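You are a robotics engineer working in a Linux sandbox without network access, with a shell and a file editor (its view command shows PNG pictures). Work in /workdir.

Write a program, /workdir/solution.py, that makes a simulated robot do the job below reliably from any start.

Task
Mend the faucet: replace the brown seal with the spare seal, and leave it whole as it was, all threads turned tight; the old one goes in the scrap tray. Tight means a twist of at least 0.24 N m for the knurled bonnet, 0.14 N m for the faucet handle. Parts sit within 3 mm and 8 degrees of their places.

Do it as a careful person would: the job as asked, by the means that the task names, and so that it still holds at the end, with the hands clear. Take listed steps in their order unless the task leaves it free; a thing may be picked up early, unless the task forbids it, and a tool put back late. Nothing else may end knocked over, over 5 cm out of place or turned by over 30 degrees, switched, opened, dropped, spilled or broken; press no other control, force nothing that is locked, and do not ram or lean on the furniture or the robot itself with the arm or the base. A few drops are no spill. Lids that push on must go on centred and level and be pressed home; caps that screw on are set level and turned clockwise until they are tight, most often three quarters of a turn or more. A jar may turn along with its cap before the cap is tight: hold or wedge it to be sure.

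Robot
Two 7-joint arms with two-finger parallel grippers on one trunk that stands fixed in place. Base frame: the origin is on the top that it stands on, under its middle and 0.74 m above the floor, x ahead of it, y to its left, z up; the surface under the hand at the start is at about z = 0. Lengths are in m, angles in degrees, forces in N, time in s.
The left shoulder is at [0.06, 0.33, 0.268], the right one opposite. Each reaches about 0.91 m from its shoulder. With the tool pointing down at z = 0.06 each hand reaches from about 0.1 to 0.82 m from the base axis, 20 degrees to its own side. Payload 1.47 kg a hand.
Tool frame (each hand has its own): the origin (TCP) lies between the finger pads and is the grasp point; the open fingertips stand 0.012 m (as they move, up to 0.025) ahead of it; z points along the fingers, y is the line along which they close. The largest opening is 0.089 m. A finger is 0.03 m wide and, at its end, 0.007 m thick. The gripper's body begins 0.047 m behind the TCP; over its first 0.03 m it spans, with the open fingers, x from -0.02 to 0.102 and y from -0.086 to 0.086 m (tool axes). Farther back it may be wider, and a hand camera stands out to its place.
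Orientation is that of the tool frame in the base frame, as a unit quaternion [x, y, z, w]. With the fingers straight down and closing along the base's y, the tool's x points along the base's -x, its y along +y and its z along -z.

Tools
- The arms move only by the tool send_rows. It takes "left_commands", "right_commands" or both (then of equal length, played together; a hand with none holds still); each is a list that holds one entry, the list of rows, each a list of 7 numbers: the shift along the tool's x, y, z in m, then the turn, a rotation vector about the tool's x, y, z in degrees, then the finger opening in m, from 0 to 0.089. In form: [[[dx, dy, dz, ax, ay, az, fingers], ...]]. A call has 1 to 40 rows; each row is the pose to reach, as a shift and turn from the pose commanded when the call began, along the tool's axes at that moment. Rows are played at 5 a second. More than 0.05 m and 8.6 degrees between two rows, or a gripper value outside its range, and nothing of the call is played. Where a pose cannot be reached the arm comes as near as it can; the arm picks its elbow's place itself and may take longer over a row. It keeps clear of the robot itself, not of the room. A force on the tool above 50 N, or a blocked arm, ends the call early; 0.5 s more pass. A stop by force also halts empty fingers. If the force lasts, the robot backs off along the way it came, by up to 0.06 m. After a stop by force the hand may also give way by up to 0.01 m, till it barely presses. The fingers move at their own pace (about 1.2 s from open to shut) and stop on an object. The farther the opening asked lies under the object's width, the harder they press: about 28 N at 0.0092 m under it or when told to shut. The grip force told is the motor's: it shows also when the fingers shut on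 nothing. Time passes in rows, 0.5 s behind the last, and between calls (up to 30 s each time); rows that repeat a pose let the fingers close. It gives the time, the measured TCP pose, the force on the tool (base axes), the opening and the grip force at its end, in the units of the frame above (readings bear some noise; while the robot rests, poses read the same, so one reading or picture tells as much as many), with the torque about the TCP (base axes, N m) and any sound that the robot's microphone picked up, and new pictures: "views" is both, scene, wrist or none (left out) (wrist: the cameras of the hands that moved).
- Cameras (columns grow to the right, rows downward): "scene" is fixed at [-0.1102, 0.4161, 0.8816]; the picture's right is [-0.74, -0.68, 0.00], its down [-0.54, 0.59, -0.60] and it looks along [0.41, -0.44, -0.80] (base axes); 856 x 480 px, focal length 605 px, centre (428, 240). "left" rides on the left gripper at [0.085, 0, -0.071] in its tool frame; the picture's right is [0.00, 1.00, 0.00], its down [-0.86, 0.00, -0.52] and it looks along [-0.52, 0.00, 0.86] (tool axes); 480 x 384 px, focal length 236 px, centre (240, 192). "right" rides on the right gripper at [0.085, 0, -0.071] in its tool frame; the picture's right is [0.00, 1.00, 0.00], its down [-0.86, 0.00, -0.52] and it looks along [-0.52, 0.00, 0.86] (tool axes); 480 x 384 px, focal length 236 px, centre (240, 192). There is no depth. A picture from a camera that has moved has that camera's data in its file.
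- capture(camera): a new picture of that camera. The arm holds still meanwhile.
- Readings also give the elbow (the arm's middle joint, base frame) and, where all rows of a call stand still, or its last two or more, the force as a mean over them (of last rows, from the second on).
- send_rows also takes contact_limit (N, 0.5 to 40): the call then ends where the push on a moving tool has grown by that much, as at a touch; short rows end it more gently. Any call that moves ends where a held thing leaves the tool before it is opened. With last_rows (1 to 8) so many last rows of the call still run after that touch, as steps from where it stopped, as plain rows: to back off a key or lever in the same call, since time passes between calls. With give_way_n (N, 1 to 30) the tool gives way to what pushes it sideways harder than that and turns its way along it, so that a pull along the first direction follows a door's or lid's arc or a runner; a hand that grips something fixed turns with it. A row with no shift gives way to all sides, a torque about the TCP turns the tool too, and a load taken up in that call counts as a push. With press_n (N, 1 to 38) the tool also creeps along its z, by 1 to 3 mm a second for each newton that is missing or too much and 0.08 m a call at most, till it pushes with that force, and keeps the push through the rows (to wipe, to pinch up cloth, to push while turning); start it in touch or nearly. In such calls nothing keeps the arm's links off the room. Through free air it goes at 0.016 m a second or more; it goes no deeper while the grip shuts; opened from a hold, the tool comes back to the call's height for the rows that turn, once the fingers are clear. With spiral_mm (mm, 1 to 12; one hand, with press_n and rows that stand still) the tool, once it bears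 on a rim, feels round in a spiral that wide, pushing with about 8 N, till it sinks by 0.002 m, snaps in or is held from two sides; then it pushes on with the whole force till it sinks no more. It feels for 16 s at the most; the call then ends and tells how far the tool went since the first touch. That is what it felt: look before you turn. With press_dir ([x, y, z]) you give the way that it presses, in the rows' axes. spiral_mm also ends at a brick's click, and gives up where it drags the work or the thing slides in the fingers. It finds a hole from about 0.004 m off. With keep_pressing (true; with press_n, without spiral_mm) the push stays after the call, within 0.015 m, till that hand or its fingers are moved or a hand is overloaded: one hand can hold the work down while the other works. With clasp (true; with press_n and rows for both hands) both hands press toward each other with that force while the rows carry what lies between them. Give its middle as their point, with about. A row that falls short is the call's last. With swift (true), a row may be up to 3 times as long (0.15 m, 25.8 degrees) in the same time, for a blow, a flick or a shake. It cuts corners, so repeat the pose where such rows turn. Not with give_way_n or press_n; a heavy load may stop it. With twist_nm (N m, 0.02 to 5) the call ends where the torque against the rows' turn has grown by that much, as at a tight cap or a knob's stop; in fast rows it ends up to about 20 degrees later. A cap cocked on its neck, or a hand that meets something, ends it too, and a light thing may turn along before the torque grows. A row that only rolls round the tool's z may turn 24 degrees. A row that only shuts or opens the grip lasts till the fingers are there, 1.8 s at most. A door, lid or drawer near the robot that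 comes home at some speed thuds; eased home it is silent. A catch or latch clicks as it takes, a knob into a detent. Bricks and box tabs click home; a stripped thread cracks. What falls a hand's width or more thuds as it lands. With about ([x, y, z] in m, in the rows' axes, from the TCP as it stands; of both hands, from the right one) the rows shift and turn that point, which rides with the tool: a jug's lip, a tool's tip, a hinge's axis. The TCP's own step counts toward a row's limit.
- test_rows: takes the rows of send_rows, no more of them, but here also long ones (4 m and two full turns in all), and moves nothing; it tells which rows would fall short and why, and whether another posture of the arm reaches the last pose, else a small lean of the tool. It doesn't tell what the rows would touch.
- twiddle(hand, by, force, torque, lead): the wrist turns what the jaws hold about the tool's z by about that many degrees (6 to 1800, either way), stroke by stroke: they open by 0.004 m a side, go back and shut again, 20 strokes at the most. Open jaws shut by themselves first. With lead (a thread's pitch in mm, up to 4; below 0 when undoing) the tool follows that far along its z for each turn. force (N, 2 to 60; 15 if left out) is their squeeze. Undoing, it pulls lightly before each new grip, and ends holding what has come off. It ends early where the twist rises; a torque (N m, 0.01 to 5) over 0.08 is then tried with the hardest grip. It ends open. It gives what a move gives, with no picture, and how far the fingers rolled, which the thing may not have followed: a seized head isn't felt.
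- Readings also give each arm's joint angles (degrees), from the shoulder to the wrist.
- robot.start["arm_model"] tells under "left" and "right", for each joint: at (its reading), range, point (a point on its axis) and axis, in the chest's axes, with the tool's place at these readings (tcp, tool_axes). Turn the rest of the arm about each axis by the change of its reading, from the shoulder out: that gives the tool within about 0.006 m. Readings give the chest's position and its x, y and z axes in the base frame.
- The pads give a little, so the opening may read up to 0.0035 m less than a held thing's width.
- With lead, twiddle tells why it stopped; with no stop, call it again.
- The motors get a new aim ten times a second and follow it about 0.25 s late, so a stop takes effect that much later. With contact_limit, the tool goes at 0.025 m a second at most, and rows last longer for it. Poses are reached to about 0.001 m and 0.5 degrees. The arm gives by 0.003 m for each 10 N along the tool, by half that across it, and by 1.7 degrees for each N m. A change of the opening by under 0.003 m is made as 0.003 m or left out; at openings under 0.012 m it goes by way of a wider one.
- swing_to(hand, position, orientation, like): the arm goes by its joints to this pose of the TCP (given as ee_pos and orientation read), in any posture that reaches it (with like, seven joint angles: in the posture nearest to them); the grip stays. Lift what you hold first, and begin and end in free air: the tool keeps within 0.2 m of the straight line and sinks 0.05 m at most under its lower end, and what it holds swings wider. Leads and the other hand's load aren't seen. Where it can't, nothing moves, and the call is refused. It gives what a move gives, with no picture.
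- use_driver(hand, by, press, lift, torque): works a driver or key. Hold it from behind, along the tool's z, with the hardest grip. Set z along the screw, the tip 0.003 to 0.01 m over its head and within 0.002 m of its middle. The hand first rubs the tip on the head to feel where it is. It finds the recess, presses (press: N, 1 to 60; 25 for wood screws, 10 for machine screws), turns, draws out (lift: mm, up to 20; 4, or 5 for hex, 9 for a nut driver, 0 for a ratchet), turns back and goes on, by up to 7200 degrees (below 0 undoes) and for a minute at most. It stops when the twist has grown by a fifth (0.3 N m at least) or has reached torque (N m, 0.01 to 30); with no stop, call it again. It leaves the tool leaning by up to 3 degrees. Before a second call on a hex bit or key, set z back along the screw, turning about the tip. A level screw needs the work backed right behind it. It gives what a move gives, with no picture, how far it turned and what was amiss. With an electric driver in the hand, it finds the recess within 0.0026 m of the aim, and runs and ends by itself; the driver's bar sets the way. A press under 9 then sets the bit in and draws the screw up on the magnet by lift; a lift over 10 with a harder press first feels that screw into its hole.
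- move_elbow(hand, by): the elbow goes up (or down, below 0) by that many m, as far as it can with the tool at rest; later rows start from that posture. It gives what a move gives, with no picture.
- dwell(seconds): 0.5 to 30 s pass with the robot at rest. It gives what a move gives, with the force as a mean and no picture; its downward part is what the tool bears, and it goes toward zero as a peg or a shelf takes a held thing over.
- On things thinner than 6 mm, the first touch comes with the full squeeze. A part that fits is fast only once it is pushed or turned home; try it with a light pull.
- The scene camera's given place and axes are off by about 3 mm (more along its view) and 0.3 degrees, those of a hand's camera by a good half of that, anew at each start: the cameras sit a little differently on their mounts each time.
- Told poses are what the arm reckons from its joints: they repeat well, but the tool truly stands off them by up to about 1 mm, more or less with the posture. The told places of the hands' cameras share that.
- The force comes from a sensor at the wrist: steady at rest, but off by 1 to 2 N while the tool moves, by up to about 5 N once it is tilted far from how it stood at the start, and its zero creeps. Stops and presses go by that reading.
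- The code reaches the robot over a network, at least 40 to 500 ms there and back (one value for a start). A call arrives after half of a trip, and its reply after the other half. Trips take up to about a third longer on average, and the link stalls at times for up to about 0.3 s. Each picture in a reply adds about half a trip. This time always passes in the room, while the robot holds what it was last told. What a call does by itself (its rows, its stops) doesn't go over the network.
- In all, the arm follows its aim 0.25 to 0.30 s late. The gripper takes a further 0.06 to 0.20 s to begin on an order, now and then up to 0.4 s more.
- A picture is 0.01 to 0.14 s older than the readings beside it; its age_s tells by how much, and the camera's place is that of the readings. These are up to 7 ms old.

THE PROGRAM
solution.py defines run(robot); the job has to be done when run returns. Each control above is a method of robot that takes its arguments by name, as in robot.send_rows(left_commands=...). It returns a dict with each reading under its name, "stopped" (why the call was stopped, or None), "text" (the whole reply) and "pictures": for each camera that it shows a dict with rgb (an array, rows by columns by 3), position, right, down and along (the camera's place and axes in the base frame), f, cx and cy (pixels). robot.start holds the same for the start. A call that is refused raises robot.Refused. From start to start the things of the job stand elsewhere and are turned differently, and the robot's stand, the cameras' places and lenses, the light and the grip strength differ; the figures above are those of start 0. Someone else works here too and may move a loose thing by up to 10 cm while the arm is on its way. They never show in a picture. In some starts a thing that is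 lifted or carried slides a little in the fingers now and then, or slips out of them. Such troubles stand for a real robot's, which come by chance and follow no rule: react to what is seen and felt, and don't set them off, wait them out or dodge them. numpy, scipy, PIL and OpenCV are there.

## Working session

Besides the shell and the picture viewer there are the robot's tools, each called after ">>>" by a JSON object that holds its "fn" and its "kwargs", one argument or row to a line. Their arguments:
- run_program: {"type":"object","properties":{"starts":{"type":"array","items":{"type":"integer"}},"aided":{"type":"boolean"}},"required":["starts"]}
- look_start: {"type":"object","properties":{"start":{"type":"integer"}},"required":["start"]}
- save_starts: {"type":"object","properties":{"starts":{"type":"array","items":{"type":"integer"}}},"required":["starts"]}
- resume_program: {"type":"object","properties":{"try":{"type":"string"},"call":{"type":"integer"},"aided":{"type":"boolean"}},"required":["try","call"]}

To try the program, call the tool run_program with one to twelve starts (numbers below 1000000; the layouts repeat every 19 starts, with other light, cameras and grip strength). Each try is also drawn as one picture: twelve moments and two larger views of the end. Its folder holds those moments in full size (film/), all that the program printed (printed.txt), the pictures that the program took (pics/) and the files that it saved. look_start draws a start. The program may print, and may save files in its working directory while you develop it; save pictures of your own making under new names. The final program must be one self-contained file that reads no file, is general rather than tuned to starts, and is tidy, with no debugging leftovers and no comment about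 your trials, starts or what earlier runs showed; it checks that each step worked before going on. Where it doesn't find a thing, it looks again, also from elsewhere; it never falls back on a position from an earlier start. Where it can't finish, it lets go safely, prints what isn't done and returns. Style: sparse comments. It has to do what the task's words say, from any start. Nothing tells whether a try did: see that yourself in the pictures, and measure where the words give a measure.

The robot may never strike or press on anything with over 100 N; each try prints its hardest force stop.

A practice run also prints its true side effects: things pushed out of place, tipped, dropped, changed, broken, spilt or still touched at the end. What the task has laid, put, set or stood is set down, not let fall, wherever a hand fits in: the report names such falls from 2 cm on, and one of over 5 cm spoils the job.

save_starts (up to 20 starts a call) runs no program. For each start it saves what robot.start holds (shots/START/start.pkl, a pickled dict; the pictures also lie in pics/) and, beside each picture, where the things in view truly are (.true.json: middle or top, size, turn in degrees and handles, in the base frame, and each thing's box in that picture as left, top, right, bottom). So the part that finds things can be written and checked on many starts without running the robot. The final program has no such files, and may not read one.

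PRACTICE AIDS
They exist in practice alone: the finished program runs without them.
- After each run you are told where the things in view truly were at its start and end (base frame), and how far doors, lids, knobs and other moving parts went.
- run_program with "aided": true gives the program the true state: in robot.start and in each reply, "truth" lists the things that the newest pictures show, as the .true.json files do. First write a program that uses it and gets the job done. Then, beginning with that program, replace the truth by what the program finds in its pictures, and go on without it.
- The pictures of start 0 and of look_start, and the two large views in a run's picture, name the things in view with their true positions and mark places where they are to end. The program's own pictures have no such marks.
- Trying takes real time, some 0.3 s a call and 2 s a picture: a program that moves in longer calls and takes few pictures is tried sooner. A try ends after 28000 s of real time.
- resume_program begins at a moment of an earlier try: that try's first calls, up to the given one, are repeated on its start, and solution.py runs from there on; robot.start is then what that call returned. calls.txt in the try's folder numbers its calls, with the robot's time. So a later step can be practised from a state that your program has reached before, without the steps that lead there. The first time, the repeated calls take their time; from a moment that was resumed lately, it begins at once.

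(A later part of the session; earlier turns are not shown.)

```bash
    def landings(self, hand, part, sighting, yaw, pitch, final):
        """Poses in which the part, so taken, comes down on a free spot, best first."""
        pos = grasp_pose(part, sighting, yaw, pitch)
        into_tool = tool_axes(yaw, pitch).T
        found = []
        for rank, spot in enumerate(self.spots):
            for turn in range(0, 360, 30):
                frame = tool_axes(turn, final)
                axis = frame @ into_tool @ sighting.axis
                end = spot + UP * part.resting(axis) - frame @ into_tool @ (sighting.centre - pos)
                turn = hand.unwound(turn, spot)
                cost = self.awkwardness(end, turn, final, part) + 0.01 * rank + abs(turn - yaw) / 2000
                if abs(axis[2]) < 0.5:
                    cost += self.awkwardness(end, bearing(axis) + 180, LOW_LEAN, part)
                found.append((cost, (end, turn, final)))
        return [pose for _, pose in sorted(found, key=lambda entry: entry[0])]

    def shift(self, part, hand, view, sighting, tried):
        """Takes a part from wherever it lies to a free spot, turning it toward upright where it can."""
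        self.spots = self.free_spots(part, sighting.centre)
        for hand in [hand] + [other for other in (self.left, self.right) if other is not hand]:
            for yaw, pitch, final in self.grasps(hand, part, view, sighting):
                pos = grasp_pose(part, sighting, yaw, pitch)
                if any(apart(pos, at) < 0.01 and abs(yaw - turn) < 25 for at, turn in tried):
                    continue
                if not 0.09 < apart(pos, hand.base) < 0.8:
                    continue
                self.use(hand)
                down = hand.way_over(pos, yaw, pitch, TRAVEL if apart(hand.pos, pos) > 0.05 else hand.pos[2])
                if not hand.reaches(down):
                    continue
                for end in self.landings(hand, part, sighting, yaw, pitch, final)[:12]:
                    height = max(self.carry_height(part, pos, end[0], *pose) for pose in ((yaw, pitch), end[1:]))
                    onward = [(flat(pos) + height * UP, yaw, pitch), (flat(end[0]) + height * UP, *end[1:]), end]
                    if hand.reaches(down + onward):
                        break
                else:
                    continue
                hand.follow(down[:2])
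                if not self.seize(hand, part, sighting, yaw, pitch):
                    tried.append((pos, yaw))
                    return
                if not self.lower(hand, part, *end, height):
                    self.spoilt_spots.append(end[0])
                    self.lower(hand, part, pos, yaw, pitch, height)
                else:
                    self.standing.add(part)
                self.places[part] = flat(hand.held_point())
                self.let_go(hand, part)
                return
        raise Unfinished(f"the {part.name} lies out of reach")

    def make_ready(self, part):
        """Sees to it that the part stands upright on a free spot; gives the place of its axis."""
        tried = []
        for _ in range(12):
            hand, view, sighting = self.find(part)
            seen = flat(sighting.centre) - self.bias
            if part in self.standing and sighting.axis[2] > 0.5 and apart(seen, self.places[part]) < 0.015:
                return self.places[part] if apart(seen, self.places[part]) < 0.002 else seen
            self.standing.discard(part)
            self.places[part] = seen
            try:
                self.shift(part, hand, view, sighting, tried)
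            except Dropped:
                self.back_off()
        raise Unfinished(f"the {part.name} could not be stood up")

    def take(self, part):
        """Picks a part up straight, knowing where its axis lies in the fingers."""
        hand = self.left
        for _ in range(4):
            place = self.make_ready(part)
            hand.opening = loose_fit(part) + 0.004
            hand.go(place + UP * (part.grip + part.height + 0.012), 0 if part is HANDLE else 90, 0)
            if hand.touch(part.grip, 4.0, 0.005):
                hand.to_height(hand.at[2] + 0.002)
            if part is HANDLE:
                hand.settle(place)
            elif hand.grip(part):
                # Each grip slides the part to the middle along the line on which the fingers close.
                place[0] = hand.at[0]
                hand.fingers(loose_fit(part))
                hand.roll_to(0)
            if hand.at[2] < part.grip + 0.005 and hand.grip(part):
                if part is not HANDLE:
                    place[1] = hand.at[1]
                hand.note(place)
                del self.places[part]
                self.standing.discard(part)
                return
            self.back_off()
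        raise Unfinished(f"the {part.name} could not be picked up")

    def back_off(self):
        for hand in (self.left, self.right):
            if not hand.parked:
                hand.fingers(max(hand.opening, 0.045))
                hand.to_height(max(hand.pos[2], TRAVEL))

    # On the faucet

    def feel_top(self, hand, axis, force=4.0):
        """Lowers the fingertips on both sides of the spindle; gives the height at which they meet something."""
        start = (0.178 if HANDLE in self.mounted else 0.124) + 0.035
        hand.follow(hand.way_over(axis + start * UP, 0, 0, start if apart(hand.pos, axis) < 0.01 else TRAVEL))
        hand.fingers(0.015)
        hand.touch(0.095, force, 0.005)
        top = hand.at[2] - tip_reach(0.015)
        hand.to_height(hand.at[2] + 0.004)
        return top

    def hold_on_faucet(self, hand, part, axis, bottom):
        """Grips a part that sits on the faucet with its bottom at this height."""
        height = bottom + part.grip
        if apart(hand.pos, axis) > 0.01:
            hand.opening = loose_fit(part)
            hand.follow(hand.way_over(axis + UP * (height + 0.03), 0, 0, TRAVEL))
        elif hand.opening < loose_fit(part):
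            hand.fingers(loose_fit(part))
        hand.go(axis + height * UP, 0, 0, step=0.015)
        hand.settle(axis)
        if not hand.grip(part):
            raise Dropped
        hand.note(axis + bottom * UP)

    def unscrew(self, part):
        """Half turns until a light pull lifts the held part."""
        hand = self.left
        for _ in range(18):
            height = hand.pos[2]
            if not hand.touch(height + 0.008, 4.0, 0.003):
                return
            hand.to_height(height, step=0.004)
            hand.go(hand.pos + 0.0007 * UP, 180, turn=20.0)
            hand.fingers(loose_fit(part))
            hand.roll_to(0)
            if not hand.grip(part):
                raise Dropped
            hand.note(self.faucet + UP * (hand.at[2] - part.grip))
        raise Unfinished(f"the {part.name} does not unscrew")

    def take_off(self, part):
        hand, bottom = self.use(self.left), part.seat
        for _ in range(4):
            self.spots = self.free_spots(part, self.faucet)
            try:
                self.hold_on_faucet(hand, part, self.faucet, bottom)
                if part.torque:
                    self.unscrew(part)
                if hand.touch(hand.pos[2] + SPINDLE_TOP + 0.006 - hand.held_point()[2], 15.0, 0.005):
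                    raise Dropped
                self.mounted.remove(part)
                self.set_aside(part)
                break
            except Dropped:
                self.back_off()
                if part not in self.mounted:
                    self.mounted.append(part)
                bottom = self.feel_top(hand, self.faucet) - part.height
                if bottom < part.seat - 0.002:
                    self.mounted.remove(part)
                    break
        else:
            raise Unfinished(f"the {part.name} does not come off")
        self.make_ready(part)

    def pull_seal(self, hand, axis):
        """Works the old seal up and off the spindle; False if it is not on it."""
        bottom = self.feel_top(hand, axis) - OLD_SEAL.height
        if bottom < OLD_SEAL.seat - 0.004:
            return False
        self.hold_on_faucet(hand, OLD_SEAL, axis, max(bottom, OLD_SEAL.seat))
        twists = int(np.ceil((SPINDLE_TOP + 0.01 - bottom) / 0.012)) * 2
        hand.follow([(hand.pos + 0.006 * (k + 1) * UP, 0 if k % 2 else 60 * hand.sign, 0) for k in range(twists)],
                    turn=5.1)
        if hand.stopped:
            raise Dropped
        return True

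    def lay_in_tray(self, hand):
        """Sets the held seal on the tray's floor; True if the tray is seen round it afterwards."""
        yaw = min((hand.unwound(bearing(self.tray.axis) + turn, self.tray.centre) for turn in (0, 90, 180, 270)),
                  key=lambda turn: abs(turn - hand.yaw))
        pos = flat(self.tray.centre) + 0.004 * UP - tool_axes(yaw, hand.pitch) @ hand.hold
        if not self.lower(hand, OLD_SEAL, pos, yaw, hand.pitch, max(hand.pos[2], 0.16)):
            hand.touch(0.02)
        self.places[OLD_SEAL] = flat(hand.held_point())
        self.let_go(hand, OLD_SEAL)
        self.locate_tray()
        return apart(self.tray.centre, self.places[OLD_SEAL]) < 0.028

    def scrap_seal(self):
        self.locate_tray()
        hand, tried = self.right, []
        axis = self.feel_axis(hand, OLD_SEAL, self.faucet, OLD_SEAL.seat + OLD_SEAL.grip)
        if axis is None:
            raise Unfinished("the brown seal could not be gripped")
        for _ in range(10):
            try:
                if OLD_SEAL in self.mounted:
                    held = self.pull_seal(self.use(hand), axis)
                    if not held:
                        self.mounted.remove(OLD_SEAL)
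                        continue
                else:
                    finder, view, sighting = self.find(OLD_SEAL)
                    held = False
                if held and self.lay_in_tray(hand):
                    self.mounted = []
                    return
            except Dropped:
                self.back_off()
        raise Unfinished("the brown seal did not get into the tray")

    def thread_on(self, part):
        """Feels the held part's hole onto the spindle with light straight touches."""
        hand = self.left
        entry = SPINDLE_TOP - (part.height - 0.004 if part is BONNET else 0.0)
        grip = -(hand.frame @ hand.hold)[2]
        hand.follow(hand.way_over(self.faucet + UP * (SPINDLE_TOP + 0.011) - hand.frame @ hand.hold, 0, 0,
                                  SPINDLE_TOP + 0.018 + grip))
        hand.settle(self.faucet, hand.hold)
        offsets = lattice(0.003, 0.0002)
        chance = np.exp(-(offsets ** 2).sum(1) / (2 * 0.001 ** 2))
        for _ in range(16):
            hand.touch(grip + max(part.seat - 0.002, entry - 0.02), 14.0 if part is SPARE else 4.0, 0.003)
            tried, depth = flat(hand.held_point()) - self.faucet, entry + grip - hand.at[2]
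            if depth > (0.004 if part is HANDLE else 0.008):
                return True
            if hand.touch(hand.at[2] + 0.004, 5.0, 0.003) and part.torque:
                hand.touch(hand.at[2] - 0.005)
                return True
            chance *= 1 - 0.9 * np.exp(-((offsets - tried) ** 2).sum(1) / (2 * 0.0006 ** 2))
            hand.go(hand.pos + flat(self.faucet + offsets[chance.argmax()] - hand.held_point()))
        return False

    def screw_tight(self, part):
        """Half turns until the twist rises, then small steps up to the part's torque."""
        hand = self.left
        snug = False
        for _ in range(16):
            height = hand.pos[2]
            hand.fingers(loose_fit(part))
            hand.roll_to(180)
            hand.settle(self.faucet)
            zero = hand.twist
            if not hand.grip(part):
                raise Dropped
            if not snug:
                snug = not hand.go(hand.pos - 0.0022 * UP, 0, turn=12.0, twist_nm=0.07)
                if not snug:
                    hand.to_height(height - 0.0007)
                    continue
            while hand.yaw > -10:
                hand.go(yaw=hand.yaw - 3)
                if hand.twist - zero > part.torque:
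                    return True
        return False

    def put_on(self, part):
        hand = self.left
        for _ in range(5):
            try:
                if part not in self.mounted:
                    self.take(part)
                    if not self.thread_on(part):
                        self.spots = self.free_spots(part, self.faucet)
                        self.set_aside(part)
                        continue
                    self.mounted.append(part)
                    if part is not SPARE:
                        hand.touch(part.seat + part.grip - 0.002, 8.0)
                if part.torque and not self.screw_tight(part):
                    raise Unfinished(f"the {part.name} does not get tight")
                hand.fingers(loose_fit(part))
                top = self.feel_top(hand, self.faucet, 32.0 if part is SPARE else 4.0)
                if abs(top - part.seat - part.height) < 0.003:
                    return
                raise Unfinished(f"the {part.name} does not sit home")
            except Dropped:
                self.back_off()
        raise Unfinished(f"the {part.name} does not go on")

    def mend(self):
        self.locate_faucet()
        self.make_ready(SPARE)
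        for part in (HANDLE, BONNET, RING):
            self.take_off(part)
        self.scrap_seal()
        for part in (SPARE, RING, BONNET, HANDLE):
            self.use(self.left)
            self.put_on(part)


RECOGNISED = {"wood": 0.5, "chrome": 0.5, "white": 0.6, "dark": 0.5, "red": 0.6}


def run(robot):
    job = Job(robot)
    try:
        job.mend()
        print("The faucet is mended.")
    except Unfinished as reason:
        print("Not finished:", reason)
    job.back_off()
E
cat > dev/dbg.py <<'E'


import sys as _sys, pickle as _pk, time as _time
LOG = open("log.txt", "w")
def log(*a):
    print(*a, file=LOG, flush=True)
def _who():
    f=_sys._getframe(2); n=[]
    while f:
        if f.f_code.co_name not in("play","follow","go","<genexpr>","<module>","mend","run","_run_code","_run_module_code","run_path","_run_module_as_main","_w"): n.append(f.f_code.co_name)
        f=f.f_back
    return "<".join(n[:3])
_read=Hand.read
_last={}
def _r(self,r):
    _read(self,r)
    s=""
    for t in r.get("truth") or []:
        if "scrap" in t["name"] or "leaf" in t["name"] or t["name"].split()[-1] not in("seal","ring","bonnet","handle"): continue
        k=(tuple(t["centre"]),t["tilt"],round(t["yaw"]))
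        if _last.get(t["name"])!=k: s+=f" | {t['name'].split()[0][:5]} {[round(v*1000) for v in t['centre']]} y{t['yaw']:.0f} t{t['tilt']}"
        _last[t["name"]]=k
    st=self.stopped.split(": ",1)[-1][:34] if self.stopped else ("SHORT" if "out of reach" in r["text"] else "")
    snd=[l for l in r["text"].split("\n") if "sound" in l.lower() or "heard" in l.lower()]
    yaw=np.degrees(np.arctan2(-self.axes[0,1],self.axes[1,1]))
    log(f"{r['time_s']:.1f} {self.side[0]} {_who()} {np.round(self.at*1000,1).tolist()} y{yaw:.0f} w{self.width*1000:.1f} F{r[self.side+'_wrist_force']} t{self.twist} {st}{' '.join(snd)}{s}")
Hand.read=_r
def _wrap(name,show):
    fn=globals()[name]
    def _w(*a,**k):
        t=_time.process_time(); out=fn(*a,**k); log("  #",name,show(a,out),f"{_time.process_time()-t:.1f}s"); return out
    globals()[name]=_w
_s=lambda o:o and f"{o.score:.2f} {np.round(o.centre*1000,1).tolist()} ax{np.round(o.axis,2).tolist()} lv{o.level}"
_wrap("find_loose",lambda a,o:a[0].name+" "+_s(o))
_wrap("find_faucet",lambda a,o:_s(o))
_wrap("find_tray",lambda a,o:_s(o))
_wrap("likely_places",lambda a,o:a[0].name+str(np.round(o[:6,:2],3).tolist()))
def _m(name,show):
    fn=getattr(Job,name)
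    def _w(*a,**k):
        log("==",name,*[x.name for x in a if isinstance(x,Part)])
        try: out=fn(*a,**k)
        except Dropped: log("== DROPPED in",name); raise
        log("==",name,"->",show(a,out)); return out
    setattr(Job,name,_w)
_m("feel_axis",lambda a,o:o if o is None else np.round(o*1000,2))
_m("feel_top",lambda a,o:round(o*1000,1))
_m("thread_on",lambda a,o:o)
_m("screw_tight",lambda a,o:o)
_m("take",lambda a,o:np.round(a[0].left.hold*1000,2))
_m("shift",lambda a,o:o)
_m("take_off",lambda a,o:o)
_m("put_on",lambda a,o:o)
_m("scrap_seal",lambda a,o:o)
E
cat > dev/build.sh <<'E'
cd /workdir; cat dev/p0_head.py dev/p2_see.py dev/p1_hand.py dev/p3_job.py "$@" > solution.py; python3 -m py_compile solution.py; rm -rf __pycache__
E
sh dev/build.sh dev/dbg.py; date
```

```text
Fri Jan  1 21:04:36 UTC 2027
```

>>> {"fn": "run_program", "kwargs": {
  "starts": [0],
  "aided": true
}}

```text
start 0: the program ran to its end; ended at 525 s after 375 calls; force stops 0; side effects: none; picture: runs/024_start0/film.png
truly, at the start (base frame, m): spare seal middle [0.264, 0.3, 0.015], turned -166.0 degrees; knurled bonnet middle [0.27, 0.045, 0.08], turned -90.0 degrees; faucet handle middle [0.27, 0.045, 0.14], turned -90.0 degrees; scrap top [0.29, -0.255, 0.004], turned -90.0 degrees; faucet leaflet middle [0.512, 0.123, 0.133], turned -77.0 degrees; scrap tray middle [0.29, -0.255, 0.01], turned -90.0 degrees
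truly, at the end (base frame, m): white pressure ring middle [0.27, 0.045, 0.089], turned -90.0 degrees; knurled bonnet middle [0.165, -0.162, 0.017], turned -75.0 degrees; faucet handle middle [0.256, -0.075, 0.035], turned -89.0 degrees; brown seal middle [0.27, 0.045, 0.081], turned -90.0 degrees; scrap top [0.29, -0.255, 0.004], turned -90.0 degrees; scrap tray middle [0.29, -0.255, 0.01], turned -90.0 degrees
Not finished: the knurled bonnet could not be stood up
```

```bash
cd /workdir; grep -v "unscrew" runs/024_start0/log.txt | cut -c1-190 | head -110; grep "# find_loose" runs/024_start0/log.txt | tail -12
```

```text
0.0 l __init__<__init__ [339.7, 194.6, 365.9] y-0 w88.7 F[0.2, -0.1, -0.1] t0.0  | spare [264, 300, 15] y-166 t0 | knurl [270, 45, 80] y-90 t0 | fauce [270, 45, 140] y-90 t0
0.0 r __init__<__init__ [379.0, -98.9, 372.4] y-0 w88.7 F[-0.1, 0.2, 0.2] t0.0 
2.7 r swing<use<survey [269.8, -560.4, 330.2] y-90 w88.7 F[0.2, 0.4, 0.0] t0.0 
3.9 l fingers<survey<locate_faucet [339.7, 194.5, 365.8] y-0 w88.7 F[0.1, 0.0, -0.2] t0.0 
5.3 l swing<survey<locate_faucet [370.1, 270.3, 399.6] y0 w88.7 F[0.2, -0.3, -0.2] t-0.03 
7.5 l swing<survey<locate_faucet [369.8, 39.4, 399.8] y0 w88.7 F[0.1, 0.4, 0.0] t0.01 
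9.3 l swing<survey<locate_faucet [368.7, -110.1, 399.1] y-0 w88.7 F[-0.1, -0.2, 0.0] t-0.02 SHORT
  # find_faucet 0.66 [269.8, 46.6, 140.0] ax[0.0, 0.0, 1.0] lv0.105 0.1s
12.5 l swing<locate_faucet [270.2, 46.9, 279.9] y-0 w88.7 F[0.1, 0.2, 0.0] t0.0 
13.3 l to_height<locate_faucet [269.5, 46.1, 244.7] y-0 w88.7 F[-0.1, 0.1, 0.1] t0.0 
== feel_axis faucet handle
15.5 l feel_axis<locate_faucet [269.1, 46.6, 204.6] y-0 w52.0 F[0.1, 0.1, 0.1] t0.0 
18.1 l to_height<touch<feel_axis [269.4, 46.4, 159.7] y-0 w52.0 F[0.1, -0.3, 0.1] t0.0 
18.9 l feel_axis<locate_faucet [269.4, 46.4, 159.9] y-0 w52.0 F[0.0, -0.1, 0.2] t0.0 
20.6 l roll_to<feel_axis<locate_faucet [269.0, 46.0, 159.8] y90 w52.0 F[-0.1, 0.1, 0.0] t0.0 
22.6 l fingers<grip<feel_axis [269.9, 46.3, 159.8] y90 w30.3 F[2.5, 0.1, 0.6] t0.01 
24.4 l fingers<feel_axis<locate_faucet [270.0, 46.3, 159.8] y90 w45.6 F[-0.2, -0.1, 0.0] t0.0 
25.2 l feel_axis<locate_faucet [269.9, 46.3, 159.7] y90 w45.6 F[0.0, 0.3, 0.2] t0.0 
26.9 l roll_to<feel_axis<locate_faucet [269.9, 46.1, 159.9] y-0 w45.9 F[-0.1, 0.2, 0.0] t0.0 
28.7 l fingers<grip<feel_axis [269.8, 45.0, 160.2] y-0 w30.3 F[-0.4, -2.9, 0.0] t0.0 
30.3 l fingers<feel_axis<locate_faucet [270.1, 46.4, 160.3] y-0 w45.9 F[0.2, 0.0, 0.0] t-0.01 
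31.1 l feel_axis<locate_faucet [269.6, 44.7, 160.1] y-0 w45.9 F[0.0, 0.0, 0.0] t0.0 
32.8 l roll_to<feel_axis<locate_faucet [269.9, 45.0, 159.7] y90 w45.9 F[0.1, 0.1, -0.1] t0.0 
34.6 l fingers<grip<feel_axis [269.9, 45.3, 159.4] y90 w30.3 F[-1.2, 0.0, 0.4] t0.01 
36.2 l fingers<feel_axis<locate_faucet [269.9, 45.3, 159.4] y90 w45.6 F[0.2, -0.1, -0.1] t0.0 
37.0 l feel_axis<locate_faucet [269.9, 45.2, 159.4] y90 w45.6 F[0.3, 0.2, -0.3] t0.0 
38.7 l roll_to<feel_axis<locate_faucet [269.7, 45.0, 159.6] y-0 w45.9 F[-0.2, 0.0, 0.1] t0.01 
40.5 l fingers<grip<feel_axis [269.7, 44.9, 159.7] y0 w30.3 F[-0.3, 0.1, 0.1] t0.01 
42.3 l fingers<feel_axis<locate_faucet [269.7, 44.9, 159.7] y0 w45.9 F[0.1, 0.0, -0.2] t0.02 
== feel_axis -> [269.9  44.9   0. ]
44.4 l fingers<survey<find [269.7, 44.9, 159.7] y0 w88.7 F[0.0, -0.1, -0.2] t0.01 
45.6 l to_height<swing<survey [270.3, 45.3, 279.8] y0 w88.7 F[0.1, 0.1, -0.4] t0.01 
47.4 l swing<survey<find [370.2, 270.5, 399.9] y-0 w88.7 F[0.2, 0.1, 0.0] t0.01 
49.6 l swing<survey<find [370.3, 39.8, 400.2] y0 w88.7 F[-0.3, 0.2, -0.1] t0.0 
51.5 l swing<survey<find [369.7, -109.8, 399.2] y0 w88.7 F[0.0, 0.1, 0.1] t0.01 SHORT
  # likely_places spare seal[[0.264, 0.303], [0.618, 0.246], [0.618, 0.12], [0.618, 0.336], [0.252, -0.033]] 0.0s
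56.2 l inspect<find<make_ready [262.7, 303.6, 140.5] y-0 w59.8 F[-0.1, 0.0, 0.0] t0.0 
  # find_loose spare seal 0.99 [263.3, 300.7, 14.5] ax[0.0, 0.0, 1.0] lv0.01 0.2s
== shift spare seal
60.0 l shift<make_ready [262.3, 300.8, 140.3] y90 w59.8 F[0.1, -0.1, 0.1] t-0.01 
61.8 l seize<shift<make_ready [262.1, 300.9, 70.1] y90 w42.8 F[0.0, 0.0, 0.0] t0.0 
65.5 l to_height<touch<seize [261.8, 300.9, 33.7] y90 w42.8 F[-0.6, 0.4, 2.0] t0.0 the force on the tool changed by a
66.4 l to_height<seize<shift [262.9, 301.3, 37.3] y90 w42.8 F[0.0, 0.0, 0.2] t0.0 
68.2 l fingers<grip<seize [262.8, 301.3, 36.2] y90 w19.0 F[0.1, 0.0, 0.2] t0.0  | spare [263, 300, 15] y-164 t0
70.2 l lower<shift<make_ready [140.5, 114.9, 41.3] y90 w19.0 F[-0.2, 0.2, -0.1] t0.0  | spare [140, 113, 20] y-164 t0
72.0 l to_height<touch<lower [140.2, 114.8, 25.9] y90 w18.7 F[0.0, 0.0, 0.3] t0.01 the force on the tool changed by a | spare [140, 114, 5] y-158 t0
73.6 l fingers<let_go<shift [140.2, 114.7, 25.9] y90 w38.4 F[0.1, -0.1, 0.2] t0.01 
74.5 l let_go<shift<make_ready [140.4, 115.0, 66.6] y90 w38.4 F[-0.1, 0.0, -0.1] t0.0 
== shift -> None
78.1 l inspect<find<make_ready [140.1, 114.6, 140.2] y-0 w59.5 F[0.1, 0.1, -0.2] t-0.01 
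  # find_loose spare seal 1.00 [139.6, 114.8, 4.5] ax[0.0, 0.0, 1.0] lv0.0 0.1s
== take_off faucet handle
80.6 l hold_on_faucet<take_off [269.1, 45.7, 190.1] y-0 w46.2 F[0.1, 0.2, 0.0] t0.01 
81.6 l hold_on_faucet<take_off [269.2, 45.1, 159.9] y-0 w46.2 F[0.1, 0.5, -0.1] t-0.01 
82.5 l settle<hold_on_faucet<take_off [269.3, 45.2, 160.1] y-0 w46.2 F[0.1, 0.2, 0.0] t-0.01 
83.3 l settle<hold_on_faucet<take_off [270.0, 44.5, 160.1] y-0 w46.2 F[0.2, 0.4, 0.0] t0.01 
84.1 l settle<hold_on_faucet<take_off [270.7, 45.2, 159.9] y-0 w46.2 F[0.1, 0.2, -0.1] t-0.01 
84.9 l settle<hold_on_faucet<take_off [269.9, 44.7, 160.1] y-0 w46.2 F[0.0, 0.1, 0.1] t0.0 
86.8 l fingers<grip<hold_on_faucet [269.6, 45.0, 160.1] y-0 w30.3 F[1.1, -1.4, 0.4] t0.0 
152.2 l to_height<touch<take_off [270.1, 44.8, 177.3] y-0 w30.3 F[0.1, 0.1, -1.2] t-0.01  | fauce [270, 45, 157] y-89 t0
154.4 l lower<set_aside<take_off [256.4, -74.1, 68.8] y-0 w30.3 F[0.3, 0.2, -0.5] t0.0  | fauce [257, -74, 49] y-89 t0
156.1 l to_height<touch<lower [255.7, -75.0, 55.1] y-0 w30.3 F[0.1, 0.8, 0.4] t-0.01 the force on the tool changed by a | fauce [256, -75, 35] y-89 t0
158.0 l fingers<let_go<set_aside [256.7, -74.2, 55.1] y-0 w45.6 F[0.2, 0.1, 0.0] t-0.01 
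158.8 l let_go<set_aside<take_off [256.6, -73.3, 95.7] y-0 w45.6 F[0.1, 0.4, -0.2] t0.0 
160.1 l inspect<find<make_ready [256.4, -74.8, 139.7] y-0 w59.5 F[0.0, 0.5, -0.1] t0.0 
  # find_loose faucet handle 0.78 [255.8, -73.6, 35.0] ax[0.0, 0.0, 1.0] lv0.0 0.2s
== take_off -> None
== take_off knurled bonnet
162.9 l hold_on_faucet<take_off [269.9, 46.1, 127.8] y-0 w50.7 F[-0.1, 0.2, -0.2] t0.0 
163.9 l hold_on_faucet<take_off [270.9, 45.9, 97.5] y-0 w50.7 F[0.2, 0.5, -0.2] t0.0 
164.7 l settle<hold_on_faucet<take_off [269.5, 44.7, 97.6] y-0 w50.7 F[-0.4, 0.3, -0.1] t0.0 
165.5 l settle<hold_on_faucet<take_off [270.1, 45.4, 97.7] y-0 w50.7 F[0.1, 0.4, 0.2] t0.0 
166.4 l settle<hold_on_faucet<take_off [269.4, 44.5, 97.7] y-0 w50.7 F[0.1, 0.6, 0.0] t0.0 
167.2 l settle<hold_on_faucet<take_off [270.3, 45.2, 97.7] y-0 w50.7 F[0.1, 0.4, -0.3] t-0.01 
168.0 l settle<hold_on_faucet<take_off [269.4, 44.5, 97.7] y-0 w50.7 F[0.2, 0.5, -0.5] t-0.01 
169.8 l fingers<grip<hold_on_faucet [269.5, 44.8, 97.7] y-0 w34.7 F[-0.3, 3.8, 1.4] t-0.03 
248.2 l to_height<touch<take_off [269.8, 44.8, 156.3] y0 w34.7 F[0.0, 0.4, -1.1] t-0.02  | knurl [270, 45, 138] y90 t0
251.2 l lower<set_aside<take_off [137.6, -117.0, 47.0] y0 w34.7 F[0.3, 0.5, -0.7] t0.0  | knurl [138, -117, 29] y90 t0
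252.9 l to_height<touch<lower [137.7, -117.2, 34.3] y0 w34.7 F[0.3, 0.4, 0.1] t-0.01 the force on the tool changed by a | knurl [138, -117, 17] y90 t0
254.6 l fingers<let_go<set_aside [137.7, -117.2, 34.2] y0 w50.3 F[-0.1, 0.3, 0.4] t-0.01 
255.5 l let_go<set_aside<take_off [137.8, -116.9, 74.2] y0 w50.3 F[0.1, 0.5, -0.4] t-0.01 
257.0 l inspect<find<make_ready [137.6, -117.5, 140.2] y0 w60.5 F[-0.2, 0.4, 0.0] t-0.01 
  # find_loose knurled bonnet 0.55 [143.4, -116.7, 17.3] ax[0.36, 0.93, 0.0] lv0.0 0.2s
== shift knurled bonnet
260.1 l shift<make_ready<take_off [142.0, -118.8, 140.5] y69 w60.5 F[0.1, 0.4, 0.0] t-0.01  | white [270, 45, 89] y-90 t0 | brown [270, 45, 81] y-90 t0
261.9 l seize<shift<make_ready [142.6, -118.8, 85.2] y69 w54.4 F[0.1, 0.4, 0.4] t-0.01 
265.5 l to_height<touch<seize [142.0, -118.4, 22.1] y69 w54.4 F[0.3, 0.2, 0.1] t-0.01 the force on the tool changed by a
266.3 l to_height<seize<shift [142.7, -119.0, 24.7] y69 w54.4 F[-0.1, 0.4, -0.1] t0.0 
268.1 l fingers<grip<seize [142.7, -118.5, 24.7] y69 w34.3 F[0.1, 0.2, 0.4] t0.0  | knurl [143, -118, 17] y88 t0
270.8 l lower<shift<make_ready [137.0, -119.5, 39.9] y90 w34.3 F[-0.1, 0.8, -1.4] t0.01  | knurl [137, -120, 32] y109 t0
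272.6 l to_height<touch<lower [138.3, -119.9, 24.7] y90 w34.3 F[0.2, -0.1, 0.6] t0.01 the force on the tool changed by a | knurl [138, -120, 17] y109 t0
275.1 l fingers<let_go<shift [137.6, -118.9, 23.4] y90 w50.7 F[0.0, 0.3, 0.2] t0.0 
275.9 l let_go<shift<make_ready [137.6, -119.0, 64.4] y90 w50.7 F[0.1, 0.2, 0.1] t0.0 
== shift -> None
279.6 l inspect<find<make_ready [138.0, -118.4, 139.5] y-0 w59.5 F[-0.1, 0.3, 0.1] t-0.01 
  # find_loose knurled bonnet 0.53 [144.1, -119.4, 17.3] ax[0.41, 0.91, 0.0] lv0.0 0.2s
== shift knurled bonnet
282.7 l shift<make_ready<take_off [143.0, -121.9, 139.2] y66 w59.5 F[0.2, 0.5, 0.4] t0.0 
284.4 l seize<shift<make_ready [143.8, -121.8, 84.8] y66 w54.7 F[0.2, 0.2, 0.3] t0.01 
287.9 l to_height<touch<seize [143.5, -121.1, 22.1] y66 w54.7 F[0.6, 0.3, 0.6] t0.01 the force on the tool changed by a
288.7 l to_height<seize<shift [143.1, -121.2, 25.1] y66 w54.7 F[-0.3, 0.1, 0.3] t0.0 
290.6 l fingers<grip<seize [143.4, -121.6, 24.9] y66 w33.7 F[0.4, 0.6, 0.1] t-0.01  | knurl [144, -122, 17] y111 t0
292.6 l lower<shift<make_ready [137.7, -119.0, 39.4] y90 w33.7 F[0.2, 0.0, -1.1] t0.0  | knurl [138, -119, 31] y135 t0
294.4 l to_height<touch<lower [137.4, -119.6, 24.9] y90 w33.7 F[0.6, -0.1, 0.5] t0.01 the force on the tool changed by a | knurl [137, -120, 17] y135 t0
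296.0 l fingers<let_go<shift [138.0, -118.8, 24.9] y90 w50.3 F[0.4, 0.4, 0.1] t0.0  | knurl [138, -119, 17] y135 t0
296.9 l let_go<shift<make_ready [138.3, -119.0, 65.0] y90 w50.3 F[0.3, 0.2, 0.0] t0.0 
== shift -> None
300.5 l inspect<find<make_ready [136.7, -117.9, 140.4] y0 w60.5 F[0.2, 0.2, 0.1] t0.0 
  # find_loose knurled bonnet 0.54 [143.9, -118.8, 17.3] ax[0.16, 0.99, 0.0] lv0.0 0.2s
== shift knurled bonnet
  # find_loose knurled bonnet 0.55 [143.4, -116.7, 17.3] ax[0.36, 0.93, 0.0] lv0.0 0.2s
  # find_loose knurled bonnet 0.53 [144.1, -119.4, 17.3] ax[0.41, 0.91, 0.0] lv0.0 0.2s
  # find_loose knurled bonnet 0.54 [143.9, -118.8, 17.3] ax[0.16, 0.99, 0.0] lv0.0 0.2s
  # find_loose knurled bonnet 0.56 [143.9, -117.5, 17.3] ax[-0.0, -1.0, 0.0] lv0.0 0.2s
  # find_loose knurled bonnet 0.55 [142.9, -118.5, 17.3] ax[0.41, 0.91, 0.0] lv0.0 0.2s
  # find_loose knurled bonnet 0.52 [143.6, -118.9, 17.3] ax[-0.0, -1.0, 0.0] lv0.0 0.2s
  # find_loose knurled bonnet 0.54 [143.6, -118.1, 17.3] ax[0.36, 0.93, 0.0] lv0.0 0.2s
  # find_loose knurled bonnet 0.52 [151.5, -119.4, 17.3] ax[-0.0, -1.0, 0.0] lv0.0 0.2s
  # find_loose knurled bonnet 0.54 [161.9, -114.0, 17.3] ax[0.5, 0.87, 0.0] lv0.0 0.2s
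  # find_loose knurled bonnet 0.52 [144.2, -120.5, 17.3] ax[0.0, 1.0, 0.0] lv0.0 0.2s
  # find_loose knurled bonnet 0.55 [150.4, -122.9, 17.3] ax[0.31, 0.95, 0.0] lv0.0 0.2s
  # find_loose knurled bonnet 0.50 [170.2, -163.2, 17.3] ax[-0.16, 0.99, 0.0] lv0.0 0.2s
```

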